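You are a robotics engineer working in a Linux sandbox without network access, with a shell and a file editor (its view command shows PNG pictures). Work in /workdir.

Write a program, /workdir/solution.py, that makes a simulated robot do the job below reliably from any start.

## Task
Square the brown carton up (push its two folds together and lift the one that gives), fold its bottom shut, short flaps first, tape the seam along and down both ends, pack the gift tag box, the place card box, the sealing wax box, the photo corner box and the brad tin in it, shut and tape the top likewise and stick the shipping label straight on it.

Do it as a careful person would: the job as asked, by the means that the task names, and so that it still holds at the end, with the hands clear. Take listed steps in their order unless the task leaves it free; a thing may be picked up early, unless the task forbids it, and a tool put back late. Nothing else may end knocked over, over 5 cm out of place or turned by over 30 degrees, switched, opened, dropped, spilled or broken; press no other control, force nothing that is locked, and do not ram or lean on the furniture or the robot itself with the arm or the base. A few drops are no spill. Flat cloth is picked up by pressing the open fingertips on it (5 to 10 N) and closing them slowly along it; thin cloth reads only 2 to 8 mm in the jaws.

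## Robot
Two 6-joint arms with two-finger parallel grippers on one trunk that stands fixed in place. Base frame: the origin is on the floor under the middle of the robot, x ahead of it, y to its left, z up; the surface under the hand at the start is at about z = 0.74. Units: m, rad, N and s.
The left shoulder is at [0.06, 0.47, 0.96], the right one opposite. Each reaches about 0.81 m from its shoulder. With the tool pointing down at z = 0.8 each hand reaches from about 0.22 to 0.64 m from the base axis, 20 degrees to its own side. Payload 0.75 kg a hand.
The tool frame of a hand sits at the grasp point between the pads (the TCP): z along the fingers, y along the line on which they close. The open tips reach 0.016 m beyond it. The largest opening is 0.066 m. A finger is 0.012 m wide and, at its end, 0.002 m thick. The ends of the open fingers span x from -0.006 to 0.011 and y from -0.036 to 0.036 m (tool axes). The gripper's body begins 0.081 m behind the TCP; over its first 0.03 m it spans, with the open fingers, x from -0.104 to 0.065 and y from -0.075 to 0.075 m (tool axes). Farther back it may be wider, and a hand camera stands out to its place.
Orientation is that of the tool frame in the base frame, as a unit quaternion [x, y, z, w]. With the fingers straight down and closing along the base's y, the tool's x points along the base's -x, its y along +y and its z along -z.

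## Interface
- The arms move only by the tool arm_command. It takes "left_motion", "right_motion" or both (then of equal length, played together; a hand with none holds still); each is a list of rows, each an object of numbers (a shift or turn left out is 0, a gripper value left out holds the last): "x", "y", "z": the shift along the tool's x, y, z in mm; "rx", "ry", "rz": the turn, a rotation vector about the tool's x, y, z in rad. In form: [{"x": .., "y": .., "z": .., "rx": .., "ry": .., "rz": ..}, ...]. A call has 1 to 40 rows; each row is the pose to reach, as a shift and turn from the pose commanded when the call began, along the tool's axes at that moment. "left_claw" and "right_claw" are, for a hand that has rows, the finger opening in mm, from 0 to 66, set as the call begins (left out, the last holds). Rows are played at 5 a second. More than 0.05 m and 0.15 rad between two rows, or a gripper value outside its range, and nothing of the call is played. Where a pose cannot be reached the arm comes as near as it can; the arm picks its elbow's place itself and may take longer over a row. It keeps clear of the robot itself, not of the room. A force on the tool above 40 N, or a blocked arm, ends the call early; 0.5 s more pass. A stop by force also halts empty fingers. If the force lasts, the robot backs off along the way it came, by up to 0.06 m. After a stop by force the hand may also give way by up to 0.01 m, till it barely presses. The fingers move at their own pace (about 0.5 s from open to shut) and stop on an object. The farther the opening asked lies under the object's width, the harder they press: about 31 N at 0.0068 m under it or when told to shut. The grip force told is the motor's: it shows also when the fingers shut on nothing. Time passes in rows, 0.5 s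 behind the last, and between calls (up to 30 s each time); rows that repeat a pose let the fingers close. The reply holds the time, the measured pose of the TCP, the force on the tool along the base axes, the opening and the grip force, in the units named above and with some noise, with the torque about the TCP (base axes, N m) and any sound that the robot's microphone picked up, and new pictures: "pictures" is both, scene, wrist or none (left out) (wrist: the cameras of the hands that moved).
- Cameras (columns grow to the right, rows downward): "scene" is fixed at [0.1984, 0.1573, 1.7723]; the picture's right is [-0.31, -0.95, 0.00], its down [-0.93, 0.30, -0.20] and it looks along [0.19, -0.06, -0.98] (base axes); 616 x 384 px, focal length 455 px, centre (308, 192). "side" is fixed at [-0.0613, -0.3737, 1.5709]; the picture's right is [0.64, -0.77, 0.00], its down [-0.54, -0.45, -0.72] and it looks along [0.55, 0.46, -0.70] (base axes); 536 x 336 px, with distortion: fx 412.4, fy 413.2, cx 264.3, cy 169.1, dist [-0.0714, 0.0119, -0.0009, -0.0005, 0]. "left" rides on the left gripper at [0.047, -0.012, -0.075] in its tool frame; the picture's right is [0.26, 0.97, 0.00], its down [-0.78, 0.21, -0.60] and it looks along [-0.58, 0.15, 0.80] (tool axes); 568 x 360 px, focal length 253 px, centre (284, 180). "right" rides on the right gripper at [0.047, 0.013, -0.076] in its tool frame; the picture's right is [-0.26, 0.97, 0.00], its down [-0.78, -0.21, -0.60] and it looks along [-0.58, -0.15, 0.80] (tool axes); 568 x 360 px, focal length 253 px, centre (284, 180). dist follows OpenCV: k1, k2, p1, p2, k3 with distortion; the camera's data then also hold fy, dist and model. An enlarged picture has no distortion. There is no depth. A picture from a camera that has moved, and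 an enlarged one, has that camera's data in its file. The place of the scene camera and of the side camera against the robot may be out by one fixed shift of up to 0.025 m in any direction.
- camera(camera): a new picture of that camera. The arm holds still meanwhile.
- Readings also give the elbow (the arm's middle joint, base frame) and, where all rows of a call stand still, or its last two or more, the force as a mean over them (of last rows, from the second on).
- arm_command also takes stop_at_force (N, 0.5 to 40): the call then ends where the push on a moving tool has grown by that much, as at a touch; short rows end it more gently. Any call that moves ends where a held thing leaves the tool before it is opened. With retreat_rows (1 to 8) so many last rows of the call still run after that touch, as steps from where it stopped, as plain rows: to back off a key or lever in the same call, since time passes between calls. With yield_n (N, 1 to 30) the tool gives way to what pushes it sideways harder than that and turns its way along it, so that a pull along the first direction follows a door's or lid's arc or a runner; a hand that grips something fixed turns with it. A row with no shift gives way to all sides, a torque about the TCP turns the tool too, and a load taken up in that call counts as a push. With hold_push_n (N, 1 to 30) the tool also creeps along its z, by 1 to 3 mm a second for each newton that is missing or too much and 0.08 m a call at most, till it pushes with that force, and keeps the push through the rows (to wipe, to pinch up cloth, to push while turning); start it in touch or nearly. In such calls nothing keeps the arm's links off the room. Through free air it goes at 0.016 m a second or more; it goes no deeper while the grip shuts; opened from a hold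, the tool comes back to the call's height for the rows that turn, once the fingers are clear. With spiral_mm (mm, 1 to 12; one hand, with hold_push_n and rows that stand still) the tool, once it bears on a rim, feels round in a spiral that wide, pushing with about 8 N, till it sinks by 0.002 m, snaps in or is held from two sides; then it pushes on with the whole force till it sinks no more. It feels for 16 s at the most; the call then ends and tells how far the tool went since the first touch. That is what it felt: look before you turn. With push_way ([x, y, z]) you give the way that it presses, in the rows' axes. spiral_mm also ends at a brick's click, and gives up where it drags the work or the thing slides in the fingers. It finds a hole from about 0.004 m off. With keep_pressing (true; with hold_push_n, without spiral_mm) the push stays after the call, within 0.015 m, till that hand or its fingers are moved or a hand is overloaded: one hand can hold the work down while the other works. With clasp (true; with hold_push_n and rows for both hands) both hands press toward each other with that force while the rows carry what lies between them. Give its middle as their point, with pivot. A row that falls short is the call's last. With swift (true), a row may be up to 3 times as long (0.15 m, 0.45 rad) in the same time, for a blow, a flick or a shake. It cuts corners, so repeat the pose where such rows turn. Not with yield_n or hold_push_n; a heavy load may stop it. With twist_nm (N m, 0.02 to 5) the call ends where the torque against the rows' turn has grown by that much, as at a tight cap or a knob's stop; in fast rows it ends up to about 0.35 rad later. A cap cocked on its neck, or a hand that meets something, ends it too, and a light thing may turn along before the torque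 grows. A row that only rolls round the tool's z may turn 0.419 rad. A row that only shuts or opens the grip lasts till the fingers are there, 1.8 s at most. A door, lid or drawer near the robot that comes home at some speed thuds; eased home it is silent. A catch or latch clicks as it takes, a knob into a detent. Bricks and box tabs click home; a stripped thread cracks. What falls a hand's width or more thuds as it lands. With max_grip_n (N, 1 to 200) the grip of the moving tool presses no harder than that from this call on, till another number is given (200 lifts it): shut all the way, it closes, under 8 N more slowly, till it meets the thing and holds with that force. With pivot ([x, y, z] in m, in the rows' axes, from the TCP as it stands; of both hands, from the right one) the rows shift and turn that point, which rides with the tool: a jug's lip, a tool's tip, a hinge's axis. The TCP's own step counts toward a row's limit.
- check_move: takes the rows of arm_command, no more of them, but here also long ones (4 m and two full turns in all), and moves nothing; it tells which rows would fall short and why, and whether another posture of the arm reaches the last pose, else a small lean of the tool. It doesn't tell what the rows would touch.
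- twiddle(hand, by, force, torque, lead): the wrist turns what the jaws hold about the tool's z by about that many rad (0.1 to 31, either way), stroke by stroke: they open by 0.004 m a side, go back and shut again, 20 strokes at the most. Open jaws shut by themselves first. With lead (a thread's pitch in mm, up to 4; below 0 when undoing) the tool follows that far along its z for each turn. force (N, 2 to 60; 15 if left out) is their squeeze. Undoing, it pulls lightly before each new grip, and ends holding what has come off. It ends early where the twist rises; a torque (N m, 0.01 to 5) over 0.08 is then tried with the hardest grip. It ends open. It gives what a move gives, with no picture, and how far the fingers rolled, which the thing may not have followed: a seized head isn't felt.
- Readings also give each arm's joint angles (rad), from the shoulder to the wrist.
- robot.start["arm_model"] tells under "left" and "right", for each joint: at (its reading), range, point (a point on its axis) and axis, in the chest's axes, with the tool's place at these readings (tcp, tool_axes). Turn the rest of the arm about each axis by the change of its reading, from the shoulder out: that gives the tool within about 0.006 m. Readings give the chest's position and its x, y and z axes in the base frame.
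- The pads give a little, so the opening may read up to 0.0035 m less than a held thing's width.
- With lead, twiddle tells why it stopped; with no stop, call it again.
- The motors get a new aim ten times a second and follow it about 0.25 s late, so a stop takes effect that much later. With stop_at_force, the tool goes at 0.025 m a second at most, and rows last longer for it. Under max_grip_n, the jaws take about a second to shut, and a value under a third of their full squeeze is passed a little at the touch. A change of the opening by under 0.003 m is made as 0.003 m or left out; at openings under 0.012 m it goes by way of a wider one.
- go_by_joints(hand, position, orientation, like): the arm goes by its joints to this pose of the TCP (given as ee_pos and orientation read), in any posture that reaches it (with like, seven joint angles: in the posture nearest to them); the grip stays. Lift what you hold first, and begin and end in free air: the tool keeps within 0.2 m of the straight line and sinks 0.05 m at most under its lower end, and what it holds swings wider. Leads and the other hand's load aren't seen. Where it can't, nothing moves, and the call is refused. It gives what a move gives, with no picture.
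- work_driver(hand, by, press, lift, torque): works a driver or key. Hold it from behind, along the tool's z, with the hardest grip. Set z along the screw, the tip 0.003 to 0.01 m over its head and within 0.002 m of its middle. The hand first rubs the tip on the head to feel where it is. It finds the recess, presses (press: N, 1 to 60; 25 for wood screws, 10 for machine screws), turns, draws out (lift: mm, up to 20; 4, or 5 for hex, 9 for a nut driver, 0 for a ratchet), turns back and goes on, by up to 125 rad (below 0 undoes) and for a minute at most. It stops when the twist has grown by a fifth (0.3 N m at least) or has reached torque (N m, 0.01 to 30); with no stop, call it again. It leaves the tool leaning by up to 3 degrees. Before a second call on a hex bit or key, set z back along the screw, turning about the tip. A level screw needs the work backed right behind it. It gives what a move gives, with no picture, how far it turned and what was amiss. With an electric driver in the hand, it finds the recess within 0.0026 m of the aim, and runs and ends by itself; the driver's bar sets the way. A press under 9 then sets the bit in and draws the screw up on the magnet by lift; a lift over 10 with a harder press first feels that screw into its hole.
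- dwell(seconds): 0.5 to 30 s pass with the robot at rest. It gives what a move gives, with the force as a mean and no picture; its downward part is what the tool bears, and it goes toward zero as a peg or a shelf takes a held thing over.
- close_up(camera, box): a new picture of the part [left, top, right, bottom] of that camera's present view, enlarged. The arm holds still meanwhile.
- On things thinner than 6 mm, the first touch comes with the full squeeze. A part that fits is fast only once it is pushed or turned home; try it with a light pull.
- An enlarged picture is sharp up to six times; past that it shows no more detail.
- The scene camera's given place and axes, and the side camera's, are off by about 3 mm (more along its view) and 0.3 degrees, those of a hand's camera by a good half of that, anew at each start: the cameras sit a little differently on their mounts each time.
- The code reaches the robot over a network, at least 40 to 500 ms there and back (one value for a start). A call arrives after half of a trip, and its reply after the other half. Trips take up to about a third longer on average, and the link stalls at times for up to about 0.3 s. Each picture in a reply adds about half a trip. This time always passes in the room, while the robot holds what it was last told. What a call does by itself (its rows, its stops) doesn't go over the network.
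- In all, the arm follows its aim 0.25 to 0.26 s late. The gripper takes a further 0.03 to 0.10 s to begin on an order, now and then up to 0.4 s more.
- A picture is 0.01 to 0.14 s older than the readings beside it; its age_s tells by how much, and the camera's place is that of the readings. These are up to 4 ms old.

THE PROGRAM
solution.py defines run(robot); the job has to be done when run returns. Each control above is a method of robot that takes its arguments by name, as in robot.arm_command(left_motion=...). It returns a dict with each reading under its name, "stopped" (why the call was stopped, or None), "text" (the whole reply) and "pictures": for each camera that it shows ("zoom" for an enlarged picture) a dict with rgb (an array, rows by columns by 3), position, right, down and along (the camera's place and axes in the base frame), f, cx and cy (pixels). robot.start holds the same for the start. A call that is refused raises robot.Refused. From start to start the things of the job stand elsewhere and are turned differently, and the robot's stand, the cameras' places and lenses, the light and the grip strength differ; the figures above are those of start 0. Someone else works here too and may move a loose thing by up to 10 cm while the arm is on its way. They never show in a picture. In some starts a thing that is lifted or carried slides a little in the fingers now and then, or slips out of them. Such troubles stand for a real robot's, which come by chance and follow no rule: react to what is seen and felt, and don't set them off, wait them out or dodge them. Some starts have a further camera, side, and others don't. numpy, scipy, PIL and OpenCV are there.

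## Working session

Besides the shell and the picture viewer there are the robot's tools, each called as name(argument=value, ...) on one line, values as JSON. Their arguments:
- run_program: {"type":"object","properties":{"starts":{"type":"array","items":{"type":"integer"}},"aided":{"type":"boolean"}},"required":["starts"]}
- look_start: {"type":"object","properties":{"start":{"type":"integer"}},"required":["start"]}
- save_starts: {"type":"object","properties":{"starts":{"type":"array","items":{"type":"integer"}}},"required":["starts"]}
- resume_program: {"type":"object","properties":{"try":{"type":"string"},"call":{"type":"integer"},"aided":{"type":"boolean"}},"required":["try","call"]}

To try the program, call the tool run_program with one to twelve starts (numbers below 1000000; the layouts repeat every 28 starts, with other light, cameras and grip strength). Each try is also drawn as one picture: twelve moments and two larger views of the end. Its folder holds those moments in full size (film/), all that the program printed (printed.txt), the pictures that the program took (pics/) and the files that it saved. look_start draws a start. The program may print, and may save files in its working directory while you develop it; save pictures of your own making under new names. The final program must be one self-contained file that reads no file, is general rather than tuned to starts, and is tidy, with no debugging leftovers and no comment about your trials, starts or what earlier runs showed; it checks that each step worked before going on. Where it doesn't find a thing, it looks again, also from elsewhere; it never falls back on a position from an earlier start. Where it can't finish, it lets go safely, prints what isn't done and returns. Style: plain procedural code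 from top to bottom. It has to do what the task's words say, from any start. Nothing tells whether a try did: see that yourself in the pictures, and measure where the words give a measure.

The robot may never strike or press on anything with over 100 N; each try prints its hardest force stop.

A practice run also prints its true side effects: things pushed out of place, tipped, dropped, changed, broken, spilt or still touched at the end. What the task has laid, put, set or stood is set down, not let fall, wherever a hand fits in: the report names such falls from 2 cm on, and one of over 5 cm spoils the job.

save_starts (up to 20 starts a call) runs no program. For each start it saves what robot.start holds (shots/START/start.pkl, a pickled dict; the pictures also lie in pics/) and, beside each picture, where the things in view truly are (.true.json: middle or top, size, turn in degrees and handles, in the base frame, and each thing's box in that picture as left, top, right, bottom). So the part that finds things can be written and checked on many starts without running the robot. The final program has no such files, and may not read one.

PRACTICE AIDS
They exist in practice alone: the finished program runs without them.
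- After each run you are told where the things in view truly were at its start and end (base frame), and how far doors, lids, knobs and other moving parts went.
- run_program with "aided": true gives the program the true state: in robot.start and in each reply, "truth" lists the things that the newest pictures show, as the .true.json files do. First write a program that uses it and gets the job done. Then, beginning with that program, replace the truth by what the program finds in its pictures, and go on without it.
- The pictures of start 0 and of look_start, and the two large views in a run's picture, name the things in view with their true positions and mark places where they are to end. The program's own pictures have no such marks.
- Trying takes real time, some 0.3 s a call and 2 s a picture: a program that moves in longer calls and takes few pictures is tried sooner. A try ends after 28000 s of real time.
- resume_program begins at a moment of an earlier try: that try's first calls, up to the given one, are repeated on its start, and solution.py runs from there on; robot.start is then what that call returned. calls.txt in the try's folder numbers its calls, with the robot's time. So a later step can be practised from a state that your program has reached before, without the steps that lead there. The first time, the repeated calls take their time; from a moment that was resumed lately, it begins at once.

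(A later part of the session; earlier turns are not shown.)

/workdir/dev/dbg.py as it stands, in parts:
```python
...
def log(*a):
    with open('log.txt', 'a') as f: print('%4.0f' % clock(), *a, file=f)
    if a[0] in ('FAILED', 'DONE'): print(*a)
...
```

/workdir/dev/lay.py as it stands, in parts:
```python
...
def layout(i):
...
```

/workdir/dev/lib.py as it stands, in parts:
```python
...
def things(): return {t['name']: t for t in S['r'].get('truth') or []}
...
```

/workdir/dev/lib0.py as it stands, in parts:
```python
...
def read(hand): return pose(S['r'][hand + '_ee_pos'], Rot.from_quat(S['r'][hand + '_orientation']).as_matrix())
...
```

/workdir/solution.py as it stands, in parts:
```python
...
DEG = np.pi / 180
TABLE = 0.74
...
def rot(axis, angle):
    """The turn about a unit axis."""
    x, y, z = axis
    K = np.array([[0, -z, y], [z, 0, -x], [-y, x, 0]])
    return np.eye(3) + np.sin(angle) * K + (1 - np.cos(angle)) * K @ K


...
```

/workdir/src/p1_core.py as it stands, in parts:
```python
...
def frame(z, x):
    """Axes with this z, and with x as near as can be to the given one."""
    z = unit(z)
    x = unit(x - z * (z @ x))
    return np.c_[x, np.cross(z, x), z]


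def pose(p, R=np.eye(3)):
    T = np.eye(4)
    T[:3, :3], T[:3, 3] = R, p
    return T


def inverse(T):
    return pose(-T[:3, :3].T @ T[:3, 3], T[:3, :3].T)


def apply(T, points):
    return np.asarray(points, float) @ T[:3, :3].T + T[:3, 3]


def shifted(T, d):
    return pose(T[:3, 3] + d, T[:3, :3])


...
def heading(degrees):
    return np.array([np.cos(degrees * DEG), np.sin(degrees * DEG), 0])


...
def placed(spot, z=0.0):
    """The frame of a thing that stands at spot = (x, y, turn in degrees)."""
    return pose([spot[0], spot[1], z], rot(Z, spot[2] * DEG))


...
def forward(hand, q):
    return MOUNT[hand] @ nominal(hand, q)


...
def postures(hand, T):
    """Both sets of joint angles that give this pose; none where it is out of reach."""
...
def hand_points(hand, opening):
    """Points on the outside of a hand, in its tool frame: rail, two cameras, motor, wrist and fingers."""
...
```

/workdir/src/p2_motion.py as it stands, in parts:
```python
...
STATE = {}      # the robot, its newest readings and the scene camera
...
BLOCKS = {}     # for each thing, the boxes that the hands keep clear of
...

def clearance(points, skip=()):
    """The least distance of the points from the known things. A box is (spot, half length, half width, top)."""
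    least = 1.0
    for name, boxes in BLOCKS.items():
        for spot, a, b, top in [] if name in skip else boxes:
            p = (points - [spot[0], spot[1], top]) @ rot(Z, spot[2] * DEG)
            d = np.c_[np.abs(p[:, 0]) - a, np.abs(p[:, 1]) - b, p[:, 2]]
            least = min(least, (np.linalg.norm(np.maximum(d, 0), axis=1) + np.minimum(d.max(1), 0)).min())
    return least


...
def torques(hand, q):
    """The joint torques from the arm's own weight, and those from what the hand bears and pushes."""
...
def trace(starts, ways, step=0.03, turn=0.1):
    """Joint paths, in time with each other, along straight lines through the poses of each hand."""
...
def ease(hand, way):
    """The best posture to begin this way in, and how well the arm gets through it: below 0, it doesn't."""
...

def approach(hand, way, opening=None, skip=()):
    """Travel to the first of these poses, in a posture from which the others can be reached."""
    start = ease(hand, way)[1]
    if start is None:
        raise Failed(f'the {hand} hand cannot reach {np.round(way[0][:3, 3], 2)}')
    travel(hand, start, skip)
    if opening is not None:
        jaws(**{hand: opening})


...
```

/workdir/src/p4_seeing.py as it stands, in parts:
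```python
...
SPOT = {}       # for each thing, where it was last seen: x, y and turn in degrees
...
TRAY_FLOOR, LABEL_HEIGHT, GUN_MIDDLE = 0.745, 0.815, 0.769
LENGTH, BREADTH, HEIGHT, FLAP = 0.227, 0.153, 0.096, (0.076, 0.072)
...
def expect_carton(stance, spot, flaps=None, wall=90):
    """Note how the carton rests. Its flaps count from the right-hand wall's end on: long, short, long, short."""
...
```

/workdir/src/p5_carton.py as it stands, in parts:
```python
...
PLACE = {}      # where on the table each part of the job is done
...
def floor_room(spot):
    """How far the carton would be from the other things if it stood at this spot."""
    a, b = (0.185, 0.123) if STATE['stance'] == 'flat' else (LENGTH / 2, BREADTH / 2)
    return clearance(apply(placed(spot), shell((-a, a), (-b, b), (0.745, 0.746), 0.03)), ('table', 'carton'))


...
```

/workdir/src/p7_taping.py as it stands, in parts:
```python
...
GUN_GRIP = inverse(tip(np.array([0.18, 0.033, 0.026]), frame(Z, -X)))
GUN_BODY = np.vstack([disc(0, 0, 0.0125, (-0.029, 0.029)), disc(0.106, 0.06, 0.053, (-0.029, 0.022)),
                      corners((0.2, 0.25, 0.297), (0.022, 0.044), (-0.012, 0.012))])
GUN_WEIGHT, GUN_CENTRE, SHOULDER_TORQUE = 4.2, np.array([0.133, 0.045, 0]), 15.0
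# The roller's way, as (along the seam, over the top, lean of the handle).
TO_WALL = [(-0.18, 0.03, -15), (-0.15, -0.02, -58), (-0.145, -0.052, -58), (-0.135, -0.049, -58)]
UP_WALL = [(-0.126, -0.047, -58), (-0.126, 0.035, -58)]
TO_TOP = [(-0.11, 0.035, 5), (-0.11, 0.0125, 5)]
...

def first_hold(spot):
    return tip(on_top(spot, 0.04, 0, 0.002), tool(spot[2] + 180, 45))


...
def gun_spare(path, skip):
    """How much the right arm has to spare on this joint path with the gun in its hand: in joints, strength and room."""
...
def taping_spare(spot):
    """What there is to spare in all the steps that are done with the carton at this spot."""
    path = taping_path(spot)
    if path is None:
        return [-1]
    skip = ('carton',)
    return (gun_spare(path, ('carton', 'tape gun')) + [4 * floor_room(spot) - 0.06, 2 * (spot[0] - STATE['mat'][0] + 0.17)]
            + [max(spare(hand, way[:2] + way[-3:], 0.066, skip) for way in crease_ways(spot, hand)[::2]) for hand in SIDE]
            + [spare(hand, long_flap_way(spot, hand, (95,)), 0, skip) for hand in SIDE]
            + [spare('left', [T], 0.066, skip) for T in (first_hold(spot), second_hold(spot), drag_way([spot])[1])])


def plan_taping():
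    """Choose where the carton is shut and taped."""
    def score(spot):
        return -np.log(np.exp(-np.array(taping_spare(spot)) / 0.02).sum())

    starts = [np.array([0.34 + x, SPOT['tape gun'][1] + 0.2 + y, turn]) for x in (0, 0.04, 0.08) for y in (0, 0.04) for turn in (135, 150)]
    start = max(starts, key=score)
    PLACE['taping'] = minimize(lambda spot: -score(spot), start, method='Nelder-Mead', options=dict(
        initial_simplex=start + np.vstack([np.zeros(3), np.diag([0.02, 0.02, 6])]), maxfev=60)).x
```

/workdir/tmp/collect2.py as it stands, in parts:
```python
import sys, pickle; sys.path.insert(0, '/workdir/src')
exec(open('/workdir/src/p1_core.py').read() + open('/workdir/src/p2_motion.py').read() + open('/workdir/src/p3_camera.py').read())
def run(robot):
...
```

```bash
cd /workdir; for r in 068 070 071 078; do echo == $r; grep "grip" runs/${r}_start5/printed.txt | cut -c1-170; done
```

```text
== 068
near grip (4.1, 0.0) roller [-156.    1.  -25.] lean -59 skew [-1.  0.] [-11.5  -1.5   1.1] [ 0.3952 -0.0253] 139.0
near grip (4.1, -0.4) roller [-139.    3.  -61.] lean -57 skew [-0.  1.] [ 14.2   2.  -13.6] [ 0.3952 -0.0253] 139.0
3 grip (4.1, -1.2) roller [-127.    1.  -64.] lean -56 skew [0. 0.] [ 16.3   0.3 -13.5] [ 0.3952 -0.0253] 139.0
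4 grip (4.2, -2.7) roller [-127.    1.  -62.] lean -54 skew [0. 0.] [ 15.8  -1.7 -13.9] [ 0.3952 -0.0253] 139.0
5 grip (4.0, -5.5) roller [-127.   -1.  -62.] lean -52 skew [ 1. -0.] [ 14.9  -2.1 -14.5] [ 0.3952 -0.0253] 139.0
5 grip (4.4, -6.2) roller [-127.   -0.  -53.] lean -51 skew [1. 0.] [ 13.4  -1.8 -13.2] [ 0.3952 -0.0253] 139.0
5 grip (4.5, -6.3) roller [-127.    0.  -44.] lean -51 skew [1. 0.] [ 10.3  -2.3 -13.2] [ 0.3952 -0.0253] 139.0
5 grip (3.9, -6.5) roller [-127.   -2.  -35.] lean -51 skew [ 1. -1.] [  3.3  -3.5 -14.1] [ 0.3952 -0.0253] 139.0
== 070
start grip (3.9, -6.6) roller [-128.   -2.  -34.] lean -51 skew [ 1. -1.] w 23.0 24.2 [ 0.3952 -0.0253] 139.0
0.01 grip (4.4, -6.9) roller [-128.    1.  -11.] lean -51 skew [1. 0.] w 23.2 24.3 [ 0.3952 -0.0253] 139.0
0.02 grip (4.3, -6.9) roller [-124.    3.    2.] lean -52 skew [1. 0.] w 23.2 23.5 [ 0.3952 -0.0253] 139.0
0.03 grip (3.8, -6.4) roller [-120.    1.   12.] lean -52 skew [ 2. -0.] w 23.2 24.2 [ 0.3952 -0.0253] 139.0
0.04 grip (4.3, -6.5) roller [-120.    3.   23.] lean -52 skew [1. 0.] w 23.2 24.0 [ 0.3952 -0.0253] 139.0
air grip (6.4, -1.3) roller [-115.   10.   30.] lean -9 skew [-0.  2.] w 21.9 24.1 [ 0.3952 -0.0253] 139.0
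land grip (6.0, -0.7) roller [-107.   -1.   11.] lean -11 skew [-0. -1.] w 21.9 23.7 [ 0.3952 -0.0253] 139.0
top grip (4.7, 9.3) roller [-11.  -9.  12.] lean -21 skew [ 0. -4.] w 24.0 24.0 [ 0.3952 -0.0253] 139.0
free grip (5.2, 9.6) roller [-9. -8. 13.] lean -22 skew [-0. -4.] w 24.0 24.5 [ 0.3952 -0.0253] 139.0
end grip (2.1, 19.2) roller [135. -12.  10.] lean -22 skew [ 0. -5.] w 27.0 24.2 [ 0.3772 -0.0083] 139.0
== 071
air grip (6.1, -0.9) roller [-114.    9.   32.] lean 5 skew [0. 2.] w 21.9 23.5 [ 0.3952 -0.0253] 139.0
top grip (6.3, -0.2) roller [-30.   0.  12.] lean 4 skew [-0. -0.] w 21.9 24.0 [ 0.3952 -0.0253] 139.0
end grip (5.5, -0.3) roller [59.  2. 11.] lean 10 skew [ 0. -1.] w 21.9 24.2 [ 0.3952 -0.0253] 139.0
lean grip (5.2, -1.3) roller [97.  1. 12.] lean 51 skew [ 0. -1.] w 21.9 23.9 [ 0.3952 -0.0253] 139.0
(0.126, 0.0) grip (4.9, 0.4) roller [131.   0.  -3.] lean 57 skew [-0. -0.] w 21.9 24.4 [ 0.3982 -0.0283] 139.0
(0.122, -0.015) grip (5.3, 0.3) roller [126.   2. -20.] lean 57 skew [ 0. -0.] w 21.9 24.3 [ 0.3982 -0.0283] 139.0
(0.118, -0.03) grip (5.8, -0.1) roller [121.   3. -35.] lean 57 skew [1. 0.] w 21.9 24.2 [ 0.3982 -0.0283] 139.0
(0.114, -0.05) grip (5.3, -0.0) roller [117.   1. -56.] lean 57 skew [ 0. -0.] w 21.9 24.2 [ 0.4012 -0.0313] 139.0
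== 078
down grip (3.5, 11.6) roller [125.  -4. -47.] lean 51 skew [-2. -0.] w 24.6 24.9 [ 0.3952 -0.0253] 139.0
end grip (9.0, 1.6) roller [-12.  18.  87.] lean 9 skew [1. 5.] w 22.1 23.8 [ 0.3952 -0.0253] 139.0
```

```bash
cd /workdir; cat > tmp/p3.py <<'EOF'
exec(open('/workdir/dev/lay.py').read())
def gun_frame(spot): return placed(spot, GUN_MIDDLE) @ pose([0.106, -0.06, 0], np.diag([-1., 1, -1]))
def raising(spot, pull, swing, askew):
    lying = gun_frame(spot) @ inverse(GUN_GRIP)
    way=[]
    for t in np.linspace(0, 1, 14):
        R = rot(Z, (askew + swing * t) * DEG) @ lying[:3, :3] @ rot(Y, -65 * t * DEG)
        low = (R @ apply(GUN_GRIP, GUN_BODY).T)[2].min()
        way.append(pose(np.r_[lying[:2, 3] - pull * t * heading(spot[2])[:2], TABLE - 0.001 - low], R))
    return [shifted(way[0], 0.08 * Z)] + way + [shifted(way[-1], 0.08 * Z)]
for i in (5,8,10,19,25,26,17,7):
    layout(i); STATE['stance']='upright'; plan_taping(); STATE['taped']=True; expect_carton('upright',PLACE['taping'],[45,90,45,90]); g=SPOT['tape gun']; print(i,np.round(g,2),np.round(PLACE['taping'],2))
    for pull,sw in ((0,0),(0.06,0),(0.12,0),(0.06,-30),(0.12,-30)):
        w=raising(g,pull,sw,0); sc,q=ease('right',w)
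        if q is None: print('  ',pull,sw,'unreachable'); continue
        path=trace({'right':q},{'right':w})['right']
        print('  ',pull,sw,np.round(100*np.array(gun_spare(path,('tape gun',)))).astype(int),np.round(q,2),np.round(path[-1],2))
EOF
python3 tmp/p3.py
```

```text
5 [ 0.48 -0.26  0.  ] [  0.38  -0.04 139.86]
   0 0 [-35  54  19  13  27] [ 0.5   0.35  1.89 -0.    0.91 -2.65] [ 0.34  0.83  0.84  0.54  2.51 -2.54]
   0.06 0 [-16  54  34  13  25] [ 0.5   0.35  1.89 -0.    0.91 -2.65] [ 0.38  0.6   1.27  0.48  2.32 -2.64]
   0.12 0 [-2 54 46 13 25] [ 0.5   0.35  1.89 -0.    0.91 -2.65] [ 0.43  0.42  1.58  0.48  2.18 -2.66]
   0.06 -30 [ 13  54  42  13 -15] [ 0.5   0.35  1.89 -0.    0.91 -2.65] [ 0.22  0.43  1.55  0.75  2.03 -2.38]
   0.12 -30 [ 22  54  46  13 -15] [ 0.5   0.35  1.89 -0.    0.91 -2.65] [ 0.25  0.26  1.83  0.74  1.93 -2.44]
8 [ 0.53 -0.16  0.  ] [  0.39  -0.   141.26]
   0 0 unreachable
   0.06 0 unreachable
   0.12 0 [-15  78  20 -14 -16] [ 0.63  0.61  1.42 -0.    1.11 -2.51] [ 0.56  0.74  1.02  0.71  2.31 -2.35]
   0.06 -30 [ 11  78  17 -11 -15] [ 0.63  0.61  1.42 -0.    1.11 -2.51] [ 0.38  0.7   1.09  0.93  2.04 -2.1 ]
   0.12 -30 [ 24  78  21 -11 -15] [ 0.63  0.61  1.42 -0.    1.11 -2.51] [ 0.43  0.5   1.44  0.9   1.92 -2.2 ]
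10 [ 0.55 -0.19  8.14] [  0.42  -0.   139.17]
   0 0 unreachable
   0.06 0 unreachable
   0.12 0 [-27  76  22  14  11] [ 0.53  0.6   1.45 -0.    1.1  -2.75] [ 0.49  0.74  1.01  0.49  2.43 -2.6 ]
   0.06 -30 [-9 76 16 14 -1] [ 0.53  0.6   1.45 -0.    1.1  -2.75] [ 0.31  0.79  0.92  0.84  2.25 -2.19]
   0.12 -30 [ 5 76 22 14  2] [ 0.53  0.6   1.45 -0.    1.1  -2.75] [ 0.33  0.56  1.34  0.76  2.11 -2.33]
19 [  0.59  -0.38 -12.07] [  0.41  -0.08 135.71]
   0 0 unreachable
   0.06 0 [-43  70  15  14  36] [ 0.18  0.53  1.57 -0.    1.04 -2.75] [ 0.1   0.93  0.67  0.55  2.59 -2.52]
   0.12 0 [-21  70  28  14  36] [ 0.18  0.53  1.57 -0.    1.04 -2.75] [ 0.13  0.65  1.18  0.45  2.37 -2.66]
   0.06 -30 [-5 70 22 14 -6] [ 0.18  0.53  1.57 -0.    1.04 -2.75] [-0.05  0.7   1.1   0.79  2.21 -2.27]
   0.12 -30 [ 8 70 28 14 -3] [ 0.18  0.53  1.57 -0.    1.04 -2.75] [-0.03  0.49  1.46  0.73  2.08 -2.39]
25 [ 0.52 -0.33 11.1 ] [  0.34  -0.09 129.23]
   0 0 [-69  58  11 -26 -32] [ 0.26  0.39  1.81 -0.    0.94 -3.08] [ 0.24  1.11  0.31  0.14  2.85 -2.99]
   0.06 0 [-33  58  28 -14 -31] [ 0.26  0.39  1.81 -0.    0.94 -3.08] [ 0.24  0.7   1.09  0.07  2.48 -3.06]
   0.12 0 [-16  58  42  14 -31] [ 0.26  0.39  1.81 -0.    0.94 -3.08] [ 0.25  0.49  1.46  0.07  2.32 -3.07]
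   0.06 -30 [-17  58  32   4 -31] [ 0.26  0.39  1.81 -0.    0.94 -3.08] [ 0.07  0.62  1.23  0.5   2.33 -2.61]
   0.12 -30 [ -7  58  42  14 -31] [ 0.26  0.39  1.81 -0.    0.94 -3.08] [ 0.05  0.42  1.57  0.43  2.21 -2.71]
26 [  0.45  -0.2  -12.  ] [  0.35  -0.   136.31]
   0 0 [-10  57  22  -3  13] [ 0.7   0.38  1.83 -0.    0.93 -2.24] [ 0.43  0.73  1.04  0.77  2.26 -2.29]
   0.06 0 [ 5 57 34 -3 -5] [ 0.7   0.38  1.83 -0.    0.93 -2.24] [ 0.5   0.55  1.35  0.76  2.11 -2.34]
   0.12 0 [18 57 42 -2 -6] [ 0.7   0.38  1.83 -0.    0.93 -2.24] [ 0.59  0.41  1.59  0.79  1.98 -2.35]
   0.06 -30 [43 57 42 -4 -5] [ 0.7   0.38  1.83 -0.    0.93 -2.24] [ 0.37  0.32  1.73  0.96  1.73 -2.21]
   0.12 -30 [53 57 42 -2  2] [ 0.7   0.38  1.83 -0.    0.93 -2.24] [ 0.46  0.19  1.94  1.01  1.63 -2.23]
17 [ 0.55 -0.23 15.  ] [  0.39   0.   141.74]
   0 0 unreachable
   0.06 0 [-61  72  12  14  41] [ 0.42  0.55  1.54 -0.    1.06 -2.98] [ 0.39  1.04  0.44  0.32  2.77 -2.79]
   0.12 0 [-30  72  26  14  28] [ 0.42  0.55  1.54 -0.    1.06 -2.98] [ 0.4   0.69  1.11  0.2   2.46 -2.92]
   0.06 -30 [-25  72  17  14   6] [ 0.42  0.55  1.54 -0.    1.06 -2.98] [ 0.23  0.83  0.86  0.7   2.41 -2.36]
   0.12 -30 [-9 72 27 14 -7] [ 0.42  0.55  1.54 -0.    1.06 -2.98] [ 0.23  0.58  1.31  0.58  2.25 -2.53]
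7 [  0.45  -0.33 -12.71] [  0.37  -0.06 139.34]
   0 0 [-13  41  36  12  18] [ 0.39  0.19  2.13 -0.    0.82 -2.53] [ 0.18  0.56  1.34  0.49  2.29 -2.63]
   0.06 0 [ 0 41 51 12  5] [ 0.39  0.19  2.13 -0.    0.82 -2.53] [ 0.23  0.39  1.63  0.5   2.16 -2.65]
   0.12 0 [11 41 61 12  3] [ 0.39  0.19  2.13 -0.    0.82 -2.53] [ 0.3   0.24  1.87  0.53  2.05 -2.64]
   0.06 -30 [ 25  41  60  12 -29] [ 0.39  0.19  2.13 -0.    0.82 -2.53] [ 0.05  0.23  1.87  0.75  1.91 -2.43]
   0.12 -30 [ 32  41  61  12 -29] [ 0.39  0.19  2.13 -0.    0.82 -2.53] [ 0.09  0.07  2.1   0.77  1.84 -2.45]
```

```bash
cd /workdir; cat > tmp/p3.py <<'EOF'
exec(open('/workdir/dev/lay.py').read())
def gun_frame(spot): return placed(spot, GUN_MIDDLE) @ pose([0.106, -0.06, 0], np.diag([-1., 1, -1]))
def raising(spot, pull, swing, askew):
    lying = gun_frame(spot) @ inverse(GUN_GRIP)
    way=[]
    for t in np.linspace(0, 1, 14):
        R = rot(heading(spot[2] + askew - 90 - swing), 68 * t * DEG) @ rot(Z, askew * DEG) @ lying[:3, :3]
        low = (R @ apply(GUN_GRIP, GUN_BODY).T)[2].min()
        way.append(pose(np.r_[lying[:2, 3] - pull * t * heading(spot[2])[:2], TABLE - 0.001 - low], R))
    return [shifted(way[0], 0.08 * Z)] + way + [shifted(way[-1], 0.08 * Z)]
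q = postures('right', pose(np.array([0.06, -0.47, 1.21]) + 0.42 * heading(22) + 0.1998 * heading(48), frame(heading(48), -Z))); print(q)
LEVEL=np.array([0.38,0.22,1.42,1.57,1.5,-1.57]); print(forward('right',LEVEL), torques('right',LEVEL)[0])
for i in (5,8,10,19,25,26,17,7):
    layout(i); STATE['stance']='upright'; plan_taping(); STATE['taped']=True; expect_carton('upright',PLACE['taping'],[45,90,45,90]); g=SPOT['tape gun']; print(i,np.round(g,2),np.round(PLACE['taping'],2))
    for pull,sw in ((0,-45),(0.06,-30),(0.06,-45),(0.06,-60),(0.12,-45)):
        w=raising(g,pull,-sw,-10*(i in(25,17))); sc,q=ease('right',w)
        if q is None: print('  ',pull,sw,'unreachable'); continue
        path=trace({'right':q},{'right':w})['right']; mid=[forward('right',x) for x in np.linspace(path[-1],LEVEL,12)]
        print('  ',pull,sw,np.round(100*np.array(gun_spare(path,('tape gun',)))).astype(int),np.round(path[-1],2),'tz %.2f'%max(abs(T[2,2]) for T in mid),np.round(100*np.array(gun_spare(np.linspace(path[-1],LEVEL,12),('tape gun',)))).astype(int))
EOF
python3 tmp/p3.py
```

```text
[array([ 0.384 ,  0.2128,  1.4601,  1.7769,  0.4644, -1.8006]), array([ 0.384 ,  0.2128,  1.4601, -1.3646, -0.4644,  1.341 ])]
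[[-0.0647 -0.9503 -0.3045  0.3919]
 [-0.0266 -0.3034  0.9525 -0.1228]
 [-0.9976  0.0697 -0.0057  1.2178]
 [ 0.      0.      0.      1.    ]] [ 0.      8.38    4.999  -0.9283 -0.0643  0.01  ]
5 [ 0.48 -0.26  0.  ] [  0.38  -0.04 139.86]
   0 -45 [37 50 46  9 26] [ 0.98  0.46  1.96 -1.18  1.41 -1.51] tz 0.93 [ 66 126  46  12   9]
   0.06 -30 [37 42 46 -2  9] [ 1.15  0.25  2.26 -1.26  1.32 -1.17] tz 0.93 [ 66 117  48  24  25]
   0.06 -45 [37 48 46 -2  4] [ 1.12  0.39  2.08 -1.08  1.46 -1.41] tz 0.90 [ 66 131  47  23  18]
   0.06 -60 [37 53 46  4 14] [ 1.06  0.54  1.9  -0.92  1.59 -1.64] tz 0.87 [ 57 135  46  24   5]
   0.12 -45 [ 37  47  46 -39  13] [ 1.28  0.35  2.17 -0.96  1.52 -1.33] tz 0.87 [ 64 135  48  15  -9]
8 [ 0.53 -0.16  0.  ] [  0.39  -0.   141.26]
   0 -45 [ 28  75  21 -38  12] [ 1.01  0.73  1.42 -1.13  1.53 -1.74] tz 0.95 [ 45 135  24 -20  10]
   0.06 -30 [ 42  66  21 -22 -25] [ 1.14  0.5   1.8  -1.22  1.38 -1.38] tz 0.96 [ 66 123  43  16  17]
   0.06 -45 [ 35  74  21 -30 -22] [ 1.11  0.65  1.58 -1.07  1.58 -1.63] tz 0.93 [ 53 135  33  -1   3]
   0.06 -60 [ 19  78  21 -38 -14] [ 1.07  0.82  1.33 -0.94  1.77 -1.86] tz 0.89 [ 36 135  24 -19 -14]
   0.12 -45 [ 40  73  21 -24 -29] [ 1.24  0.59  1.69 -0.99  1.63 -1.53] tz 0.90 [ 53 135  41  17   2]
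10 [ 0.55 -0.19  8.14] [  0.42  -0.   139.17]
   0 -45 [26 67 22 -9 25] [ 0.92  0.6   1.68 -1.27  1.32 -1.69] tz 0.97 [ 58 117  33   3  24]
   0.06 -30 [26 52 22  4 -3] [ 1.03  0.36  2.07 -1.43  1.18 -1.3 ] tz 0.97 [ 66 103  47  48  30]
   0.06 -45 [26 64 22  1 -4] [ 1.03  0.51  1.86 -1.23  1.37 -1.57] tz 0.95 [ 66 122  45  27  11]
   0.06 -60 [26 73 22 -5  6] [ 1.    0.66  1.64 -1.06  1.55 -1.82] tz 0.92 [ 52 135  36  16   6]
   0.12 -45 [26 62 22  5 -3] [ 1.15  0.43  2.01 -1.15  1.42 -1.47] tz 0.92 [ 66 127  47  25  23]
19 [  0.59  -0.38 -12.07] [  0.41  -0.08 135.71]
   0 -45 [26 62 28 -2 40] [ 0.59  0.55  1.78 -1.28  1.32 -1.63] tz 0.96 [ 63 117  39  31  18]
   0.06 -30 [26 48 28  8 40] [ 0.7   0.31  2.15 -1.42  1.19 -1.26] tz 0.96 [ 66 104  48  44  16]
   0.06 -45 [26 59 28  9 40] [ 0.7   0.46  1.95 -1.22  1.37 -1.52] tz 0.94 [ 66 122  46  23   6]
   0.06 -60 [ 26  67  28 -17  40] [ 0.67  0.61  1.75 -1.05  1.53 -1.77] tz 0.91 [ 57 135  41   7   1]
   0.12 -45 [26 57 28  9 40] [ 0.84  0.39  2.09 -1.13  1.42 -1.43] tz 0.91 [ 66 127  47  35  11]
25 [ 0.52 -0.33 11.1 ] [  0.34  -0.09 129.23]
   0 -45 [ 11  45  42   4 -23] [ 0.72  0.38  2.1  -1.39  1.22 -1.49] tz 0.95 [ 66 107  47  17   5]
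   0.06 -30 [ 11  32  42   8 -22] [ 0.8   0.13  2.47 -1.59  1.11 -1.12] tz 0.96 [60 96 48 30 14]
   0.06 -45 [ 11  43  42   9 -22] [ 0.82  0.28  2.29 -1.34  1.26 -1.38] tz 0.93 [ 66 111  48  19  10]
   0.06 -60 [ 11  51  42 -12 -22] [ 0.8   0.44  2.11 -1.14  1.39 -1.63] tz 0.90 [ 66 124  47   9   6]
   0.12 -45 [ 11  40  42  -8 -22] [ 0.96  0.19  2.47 -1.25  1.3  -1.29] tz 0.90 [ 60 115  48  20  -3]
26 [  0.45  -0.2  -12.  ] [  0.35  -0.   136.31]
   0 -45 [ 35  57  32 -32  14] [ 1.1   0.66  1.57 -0.94  1.71 -1.55] tz 0.89 [ 45 135  36 -10   6]
   0.06 -30 [ 50  54  42 -23 -16] [ 1.29  0.49  1.82 -0.99  1.61 -1.25] tz 0.90 [ 55 135  46  17  12]
   0.06 -45 [ 37  57  37 -19 -14] [ 1.23  0.62  1.63 -0.85  1.77 -1.46] tz 0.86 [ 39 135  41   3   0]
   0.06 -60 [ 24  57  30 -28  -7] [ 1.16  0.76  1.45 -0.71  1.91 -1.65] tz 0.81 [ 25 135  33 -16  -7]
   0.12 -45 [ 32  57  39 -43 -18] [ 1.36  0.61  1.65 -0.75  1.84 -1.38] tz 0.82 [ 32 135  43  15  -8]
17 [ 0.55 -0.23 15.  ] [  0.39   0.   141.74]
   0 -45 [21 61 27  9 41] [ 0.83  0.54  1.8  -1.32  1.28 -1.64] tz 0.97 [ 64 113  39  31  35]
   0.06 -30 [21 45 27  8 50] [ 0.9   0.28  2.2  -1.51  1.13 -1.24] tz 0.96 [66 98 48 68 50]
   0.06 -45 [21 58 27  9 54] [ 0.91  0.43  2.01 -1.29  1.31 -1.52] tz 0.95 [ 66 116  47  50  39]
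   0.06 -60 [21 67 27 10 56] [ 0.89  0.59  1.81 -1.11  1.47 -1.77] tz 0.92 [ 60 132  44  38  29]
   0.12 -45 [21 55 27  9 51] [ 1.03  0.33  2.2  -1.22  1.34 -1.41] tz 0.92 [ 66 119  48  33  34]
7 [  0.45  -0.33 -12.71] [  0.37  -0.06 139.34]
   0 -45 [48 39 58  9 32] [ 0.93  0.39  2.09 -1.05  1.48 -1.4 ] tz 0.89 [ 66 133  47  34  11]
   0.06 -30 [ 48  34  61 -25  25] [ 1.16  0.21  2.33 -1.08  1.43 -1.09] tz 0.89 [ 66 128  48  17   5]
   0.06 -45 [ 48  38  61 -19  25] [ 1.1   0.35  2.17 -0.93  1.54 -1.31] tz 0.86 [ 62 135  48  16   2]
   0.06 -60 [ 47  41  57 -10  22] [ 1.02  0.49  2.01 -0.78  1.64 -1.52] tz 0.82 [ 52 135  47  17   6]
   0.12 -45 [ 48  37  61 -43 -16] [ 1.28  0.33  2.21 -0.78  1.61 -1.23] tz 0.82 [ 55 135  48  15 -12]
```

```bash
cd /workdir; sed -i 's/askew - 90 - swing/askew + 90 - swing/; s/w=raising(g,pull,-sw/w=raising(g,pull,-sw/' tmp/p3.py; python3 tmp/p3.py | tail -n +6
```

```text
5 [ 0.48 -0.26  0.  ] [  0.38  -0.04 139.86]
   0 -45 [-20  54  34  13  40] [ 0.12  0.56  1.45  0.89  1.93 -3.07] tz 0.37 [ -5 135  37 101  33]
   0.06 -30 [-5 54 43 13 14] [ 0.21  0.46  1.56  0.77  2.05 -2.92] tz 0.39 [ 10 135  45 115  24]
   0.06 -45 [-31  54  46  13  21] [ 0.14  0.39  1.75  0.87  1.84 -3.16] tz 0.38 [-14 135  47 101  24]
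   0.06 -60 [-62  54  46   7  31] [ 0.07  0.34  1.96  0.99  1.62 -3.45] tz 0.37 [-44 135  47  71  27]
   0.12 -45 [-39  54  46  13  21] [ 0.16  0.23  2.01  0.87  1.77 -3.22] tz 0.38 [-21 135  48 106  21]
8 [ 0.53 -0.16  0.  ] [  0.39  -0.   141.26]
   0 -45 [  7  78  13 -11  28] [ 0.29  0.82  0.99  1.05  1.92 -2.78] tz 0.37 [ 23 135  15  73  34]
   0.06 -30 [ 10  78  20 -11  -6] [ 0.37  0.72  1.09  0.96  2.06 -2.63] tz 0.37 [ 10 135  22  88  15]
   0.06 -45 [ -7  78  21 -11   1] [ 0.32  0.6   1.38  1.02  1.8  -2.93] tz 0.37 [  9 135  31  74  19]
   0.06 -60 [-41  78  21 -11   4] [ 0.29  0.52  1.65  1.12  1.54 -3.25] tz 0.37 [-24 135  38  57  24]
   0.12 -45 [-18  78  21 -11 -20] [ 0.37  0.43  1.68  1.02  1.7  -3.02] tz 0.37 [  0 135  44  81   2]
10 [ 0.55 -0.19  8.14] [  0.42  -0.   139.17]
   0 -45 [-3 76  8 14 41] [ 0.23  0.98  0.67  1.04  2.16 -2.75] tz 0.37 [ -1 135   9  96  37]
   0.06 -30 [-11  76  17  14   3] [ 0.31  0.82  0.91  0.88  2.27 -2.7 ] tz 0.38 [-11 135  19 105  26]
   0.06 -45 [-12  76  22  14  16] [ 0.24  0.7   1.21  0.92  2.01 -2.98] tz 0.37 [  3 135  26  97  27]
   0.06 -60 [-42  76  22  14  25] [ 0.19  0.61  1.48  1.    1.75 -3.29] tz 0.37 [-27 135  33  86  27]
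   0.12 -45 [-24  76  22  14   7] [ 0.26  0.51  1.56  0.88  1.91 -3.1 ] tz 0.38 [ -9 135  42 109  26]
19 [  0.59  -0.38 -12.07] [  0.41  -0.08 135.71]
   0 -45 [-8 70 14 14 40] [-0.13  0.86  0.91  0.97  2.11 -2.87] tz 0.37 [  4 135  15 101  45]
   0.06 -30 [-7 70 23 14 40] [-0.06  0.72  1.09  0.82  2.23 -2.79] tz 0.38 [ -7 135  25 124  33]
   0.06 -45 [-18  70  28  14  40] [-0.12  0.62  1.35  0.89  1.99 -3.05] tz 0.37 [ -3 135  32 101  34]
   0.06 -60 [-48  70  28  10  40] [-0.18  0.55  1.59  0.98  1.74 -3.34] tz 0.37 [-32 135  39  72  37]
   0.12 -45 [-29  70  28  14  40] [-0.11  0.44  1.66  0.86  1.89 -3.15] tz 0.38 [-14 135  45 107  25]
25 [ 0.52 -0.33 11.1 ] [  0.34  -0.09 129.23]
   0 -45 [-25  58  23  14 -26] [-0.05  0.73  1.14  0.82  2.16 -3.07] tz 0.38 [ -6 135  25  28 -21]
   0.06 -30 [-16  58  34  14 -22] [ 0.01  0.6   1.32  0.63  2.26 -3.03] tz 0.42 [-10 135  36  53  23]
   0.06 -45 [-35  58  38  14 -22] [-0.08  0.54  1.5   0.73  2.06 -3.23] tz 0.40 [-21 135  42  63  15]
   0.06 -60 [-61  58  42  14 -22] [-0.15  0.49  1.69  0.83  1.84 -3.48] tz 0.38 [-47 135  44  65  -3]
   0.12 -45 [-46  58  42  14 -22] [-0.11  0.37  1.78  0.66  1.99 -3.34] tz 0.41 [-32 135  47  90  39]
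26 [  0.45  -0.2  -12.  ] [  0.35  -0.   136.31]
   0 -45 [-16  57  42   0  17] [ 0.25  0.41  1.73  1.08  1.62 -2.99] tz 0.37 [  2 135  45  81  44]
   0.06 -30 [ 7 57 42  0 -2] [ 0.37  0.35  1.74  1.    1.75 -2.76] tz 0.37 [ 25 135  47  96  17]
   0.06 -45 [-24  57  42   0   3] [ 0.32  0.26  1.96  1.12  1.53 -3.05] tz 0.37 [ -3 135  48  86  29]
   0.06 -60 [-64  55  42   0   8] [ 0.3   0.21  2.18  1.29  1.3  -3.4 ] tz 0.37 [-38 115  48  70  33]
   0.12 -45 [-32  57  42   0 -10] [ 0.42  0.13  2.16  1.18  1.43 -3.08] tz 0.37 [ -6 128  48  93  11]
17 [ 0.55 -0.23 15.  ] [  0.39   0.   141.74]
   0 -45 [-9 72 10 14 57] [ 0.13  0.93  0.77  0.98  2.18 -2.83] tz 0.37 [ -2 135  12 101  56]
   0.06 -30 [-14  72  21  14  55] [ 0.18  0.77  1.    0.8   2.3  -2.81] tz 0.39 [-14 135  22 121  52]
   0.06 -45 [-19  72  26  14  52] [ 0.11  0.67  1.26  0.86  2.06 -3.05] tz 0.38 [ -4 135  29 101  52]
   0.06 -60 [-47  72  27   7  47] [ 0.05  0.6   1.51  0.94  1.81 -3.34] tz 0.37 [-33 135  36  71  48]
   0.12 -45 [-32  72  27  14  47] [ 0.09  0.49  1.59  0.8   1.97 -3.19] tz 0.38 [-17 135  44 102  53]
7 [  0.45  -0.33 -12.71] [  0.37  -0.06 139.34]
   0 -45 [-32  41  52  12  32] [-0.07  0.36  1.81  0.88  1.82 -3.17] tz 0.38 [-15 135  47 101  36]
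   0.06 -30 [-13  41  61  12  27] [ 0.04  0.26  1.88  0.77  1.93 -2.98] tz 0.39 [  4 135  48 115  28]
   0.06 -45 [-40  41  61  12  28] [-0.05  0.2   2.05  0.88  1.75 -3.23] tz 0.38 [-21 135  48 101  29]
   0.06 -60 [-75  41  61   9  21] [-0.12  0.17  2.24  1.01  1.54 -3.53] tz 0.37 [-52 135  48  72  32]
   0.12 -45 [-48  41  61  10  24] [-0.01  0.04  2.28  0.9   1.68 -3.26] tz 0.38 [-25 135  48  82  25]
```

```bash
cd /workdir; python3 - <<'EOF'
p='/workdir/src/p2_motion.py'; s=open(p).read()
s=s.replace('''def approach(hand''','''def best_plan(margins, starts, steps):
    """The values that leave the most to spare in all the margins, searched from the best of the starts."""
    def tightness(x):
        return np.log(np.exp(-np.clip(margins(x), -2, 2) / 0.02).sum())

    start = np.array(min(starts, key=tightness), float)
    simplex = start + np.vstack([np.zeros(len(steps)), np.diag(steps)])
    return minimize(tightness, start, method='Nelder-Mead', options=dict(initial_simplex=simplex, maxfev=25 * len(steps))).x


def approach(hand''')
s=s.replace('''def clearance(points, skip=()):
    """The least distance of the points from the known things. A box is (spot, half length, half width, top)."""
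    least = 1.0
    for name, boxes in BLOCKS.items():
        for spot, a, b, top in [] if name in skip else boxes:
            p = (points - [spot[0], spot[1], top]) @ rot(Z, spot[2] * DEG)
            d = np.c_[np.abs(p[:, 0]) - a, np.abs(p[:, 1]) - b, p[:, 2]]
            least = min(least, (np.linalg.norm(np.maximum(d, 0), axis=1) + np.minimum(d.max(1), 0)).min())
    return least
''','''def distance(points, spot, a, b, top):
    """The least distance of the points from a box that stands at a spot, with this half length, half width and top."""
    p = (points - [spot[0], spot[1], top]) @ rot(Z, spot[2] * DEG)
    d = np.c_[np.abs(p[:, 0]) - a, np.abs(p[:, 1]) - b, p[:, 2]]
    return (np.linalg.norm(np.maximum(d, 0), axis=1) + np.minimum(d.max(1), 0)).min()


def clearance(points, skip=()):
    """The least distance of the points from the known things."""
    return min(distance(points, *box) for name, boxes in BLOCKS.items() if name not in skip for box in boxes)
''')
open(p,'w').write(s)
p='/workdir/src/p7_taping.py'; s=open(p).read()
i=s.index('def plan_taping')
s=s[:i]+'''def plan_taping():
    """Choose where the carton is shut and taped."""
    starts = [(x, y, turn) for x in (0.35, 0.38, 0.41) for y in (-0.07, -0.03, 0.01, 0.05) for turn in (135, 145)]
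    PLACE['taping'] = best_plan(taping_spare, starts, [0.02, 0.02, 6])


def raising(spot, askew, pull, sideways, turn):
    """The right hand takes the lying gun's handle and stands the gun up while its front end rests on the table."""
    lying = gun_grasp(spot)
    way = []
    for t in np.linspace(0, 1, 14):
        R = rot(Z, (askew + turn * t * t) * DEG) @ rot(heading(spot[2] + 90 - sideways), 66 * t * DEG) @ lying[:3, :3]
        low = (apply(GUN_GRIP, GUN_BODY) @ R[2]).min()
        way.append(pose(np.r_[lying[:2, 3] - pull * t * heading(spot[2])[:2], TABLE - 0.001 - low], R))
    return [shifted(way[0], 0.08 * Z)] + way + [shifted(way[-1], 0.07 * Z)]


def plan_raising(spot):
    def path_of(x):
        way = raising(spot, *x)
        starts = [q for q in postures('right', way[0]) if q[4] > 0]
        return trace({'right': starts[0] - [0, 0, 0, 0, 0, 2 * np.pi * (starts[0][5] > 0)]}, {'right': way}, 1, 1)['right']

    def margins(x):
        try:
            path = path_of(x)
        except Failed:
            return [-1]
        return gun_spare(np.vstack([path, np.linspace(path[-1], CARRY[0], 6)]), ('tape gun',)) + [0.2 - 0.006 * abs(x[0])]

    starts = [(askew, pull, 20, turn) for askew in (0, -12) for pull in (0.04, 0.08, 0.12) for turn in (-15, -35)]
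    x = best_plan(margins, starts, [5, 0.02, 12, 12])
    return raising(spot, *x), path_of(x), x, margins(x)
'''
s=s.replace('''def first_hold''','''def gun_grasp(spot):
    return placed(spot, GUN_MIDDLE) @ pose([0.106, -0.06, 0], np.diag([-1, 1, -1])) @ inverse(GUN_GRIP)


def first_hold''')
s=s.replace('''TO_WALL = [(-0.18, 0.03, -15), (-0.15, -0.02, -58), (-0.145, -0.052, -58), (-0.135, -0.049, -58)]
UP_WALL = [(-0.126, -0.047, -58), (-0.126, 0.035, -58)]''','''TO_WALL = [(-0.18, 0.04, -15), (-0.15, -0.01, -56), (-0.143, -0.039, -56), (-0.135, -0.036, -56)]
UP_WALL = [(-0.126, -0.035, -56), (-0.126, 0.035, -56)]''')
s=s.replace('''# The roller's way''','''# With the forearm level, the wrist swings from the posture that picks the gun up to the one that tapes.
CARRY = np.array([[0.38, 0.22, 1.44, 1.57, bend, -1.57] for bend in (1.5, 0.45, -0.45)])
# The roller's way''')
s=s.replace('''    return (gun_spare(path, ('carton', 'tape gun')) + [4 * floor_room(spot) - 0.06, 2 * (spot[0] - STATE['mat'][0] + 0.17)]
''','''    grasping = apply(gun_grasp(SPOT['tape gun']), hand_points('right', 0.05))
    return (gun_spare(path, ('carton', 'tape gun')) + [4 * floor_room(spot) - 0.06, 2 * (spot[0] - STATE['mat'][0] + 0.18)]
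            + [5 * distance(grasping, spot, LENGTH / 2, BREADTH / 2, 1) - 0.03]
''')
open(p,'w').write(s)
EOF
cat > tmp/p3.py <<'EOF'
exec(open('/workdir/dev/lay.py').read())
for st in ('inverted','upright'):
  for i in (0,5,8,10,14,19,21,25,26,17,7,24):
    layout(i); STATE['stance']=st; plan_taping(); STATE['taped']=True; s=PLACE['taping']; m=taping_spare(s); expect_carton(st,s,[45,90,45,90]); g=SPOT['tape gun']; t=time.time()
    w,path,x,m2=plan_raising(g)
    print(i,st[:2],np.round(s,3),np.round(100*np.array(m)).astype(int),'|',np.round(x,2),np.round(100*np.array(m2)).astype(int))
EOF
python3 tmp/p3.py | sed 's/  */ /g'
```

```text
0 in [ 0.35 0.002 140.866] [51 14 9 31 12 11 11 9 24 17 25 19 24 25 24] | [-0.74 0.07 19.76 -8.5 ] [19 63 36 14 15 20]
5 in [ 0.369 -0.034 137.906] [56 14 15 62 43 19 15 17 18 25 25 20 24 25 24] | [ -0. 0.13 14.62 -20.25] [17 54 46 13 13 20]
8 in [ 0.363 0.012 140.822] [48 12 6 48 35 14 4 6 24 8 25 21 23 25 24] | [ -0. 0.06 22.74 -16.64] [27 78 20 13 20 20]
10 in [ 0.405 -0.011 135.754] [46 12 4 47 68 17 2 4 21 6 9 21 15 25 24] | [ -6.26 0.08 22.74 -18.06] [21 76 22 14 21 16]
14 in [ 0.346 0.017 143.476] [50 12 9 67 22 10 10 8 24 8 25 23 24 25 24] | [ -0. 0.03 21.19 -16.21] [28 58 40 14 25 20]
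19 in [ 0.41 -0.032 137.737] [47 10 13 56 23 12 3 77 9 6 7 25 21 25 24] | [ -0.02 0.31 -8.31 -21.14] [26 70 28 14 25 20]
21 in [ 0.369 0.004 140.282] [49 12 7 47 40 10 5 7 24 9 25 22 23 25 24] | [ 0.17 0.08 21.51 -30.68] [32 85 15 14 18 20]
25 in [ 0.336 -0.01 131.407] [35 31 -1 29 -1 6 -2 80 24 25 25 0 13 25 24] | [-12.83 0.05 8.45 -29.38] [ 2 58 34 14 -18 12]
26 in [ 0.346 0.016 143.457] [50 12 9 50 22 10 10 8 24 9 25 23 24 25 24] | [ 4.74 0.05 21.2 -19.72] [27 57 42 14 18 17]
17 in [ 0.394 -0.031 137.43 ] [52 12 13 62 62 28 10 23 14 14 14 23 22 25 24] | [-12.99 0.08 19.46 -23.13] [13 72 26 14 12 12]
7 in [ 0.362 -0.04 137.546] [58 16 16 70 38 17 23 45 17 25 25 19 24 25 24] | [ 11.99 0.1 6.72 -12.44] [12 41 48 12 9 13]
24 in [ 0.389 -0.018 138.078] [51 12 10 67 57 15 9 10 21 11 22 23 21 25 24] | [ -6.6 0.04 13.27 -35.29] [17 69 22 14 19 16]
0 up [ 0.353 -0.003 139.083] [36 37 5 9 6 13 12 7 24 25 24 12 16 25 24] | [ -0.01 0.03 23.79 -12. ] [21 63 31 14 24 20]
5 up [ 0.374 -0.034 140.903] [33 35 15 9 19 18 16 18 24 25 25 23 20 25 24] | [ -0.04 0.05 16.64 -16.93] [16 54 41 13 18 20]
8 up [ 0.368 0.025 145.102] [25 30 6 9 9 18 5 6 24 10 24 23 22 25 24] | [ 0. 0.06 27.48 -12.77] [28 78 21 13 27 20]
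10 up [ 0.417 -0.005 139.601] [24 29 5 9 42 14 4 6 24 8 25 23 8 25 24] | [ -0.53 0.13 18.14 -31.54] [18 76 22 14 15 20]
14 up [ 0.368 0.02 144.906] [26 30 7 9 9 8 15 12 24 12 24 23 22 25 24] | [ 0. -0.01 21.75 -17.53] [32 58 33 14 30 20]
19 up [ 0.422 -0.04 137.19 ] [28 32 10 20 9 15 5 71 20 20 10 24 9 25 24] | [ -0.01 0.31 -8.12 -20.69] [25 70 28 14 25 20]
21 up [ 0.374 0.015 144.127] [26 31 7 9 14 15 6 8 24 13 24 23 20 25 24] | [ 0. 0.07 28.93 -23.62] [27 85 15 14 27 20]
25 up [ 0.327 0.038 143.087] [ 29 35 0 4 -4 1 -4 103 24 25 24 11 24 24 24] | [-12.83 0.05 8.45 -29.38] [ 2 58 34 14 -18 12]
26 up [ 0.364 0.014 143.72 ] [29 32 7 9 8 10 14 9 24 18 24 21 21 25 24] | [ 2.47 0.15 -12.02 -37.27] [52 57 42 14 18 19]
17 up [ 0.403 -0.045 138.537] [31 34 13 9 46 21 12 15 23 25 22 24 13 25 24] | [-12.81 0. 22.24 -34.71] [14 72 15 14 17 12]
7 up [ 0.375 -0.06 139.221] [36 37 19 20 22 22 26 38 22 25 25 25 20 25 24] | [ -2.76 0.02 15.08 -10.4 ] [18 41 48 12 21 18]
24 up [ 0.391 -0.011 141.081] [28 32 9 9 33 15 9 12 24 19 25 23 15 25 24] | [ -6.74 0.05 13.6 -32.92] [17 69 25 14 20 16]
```

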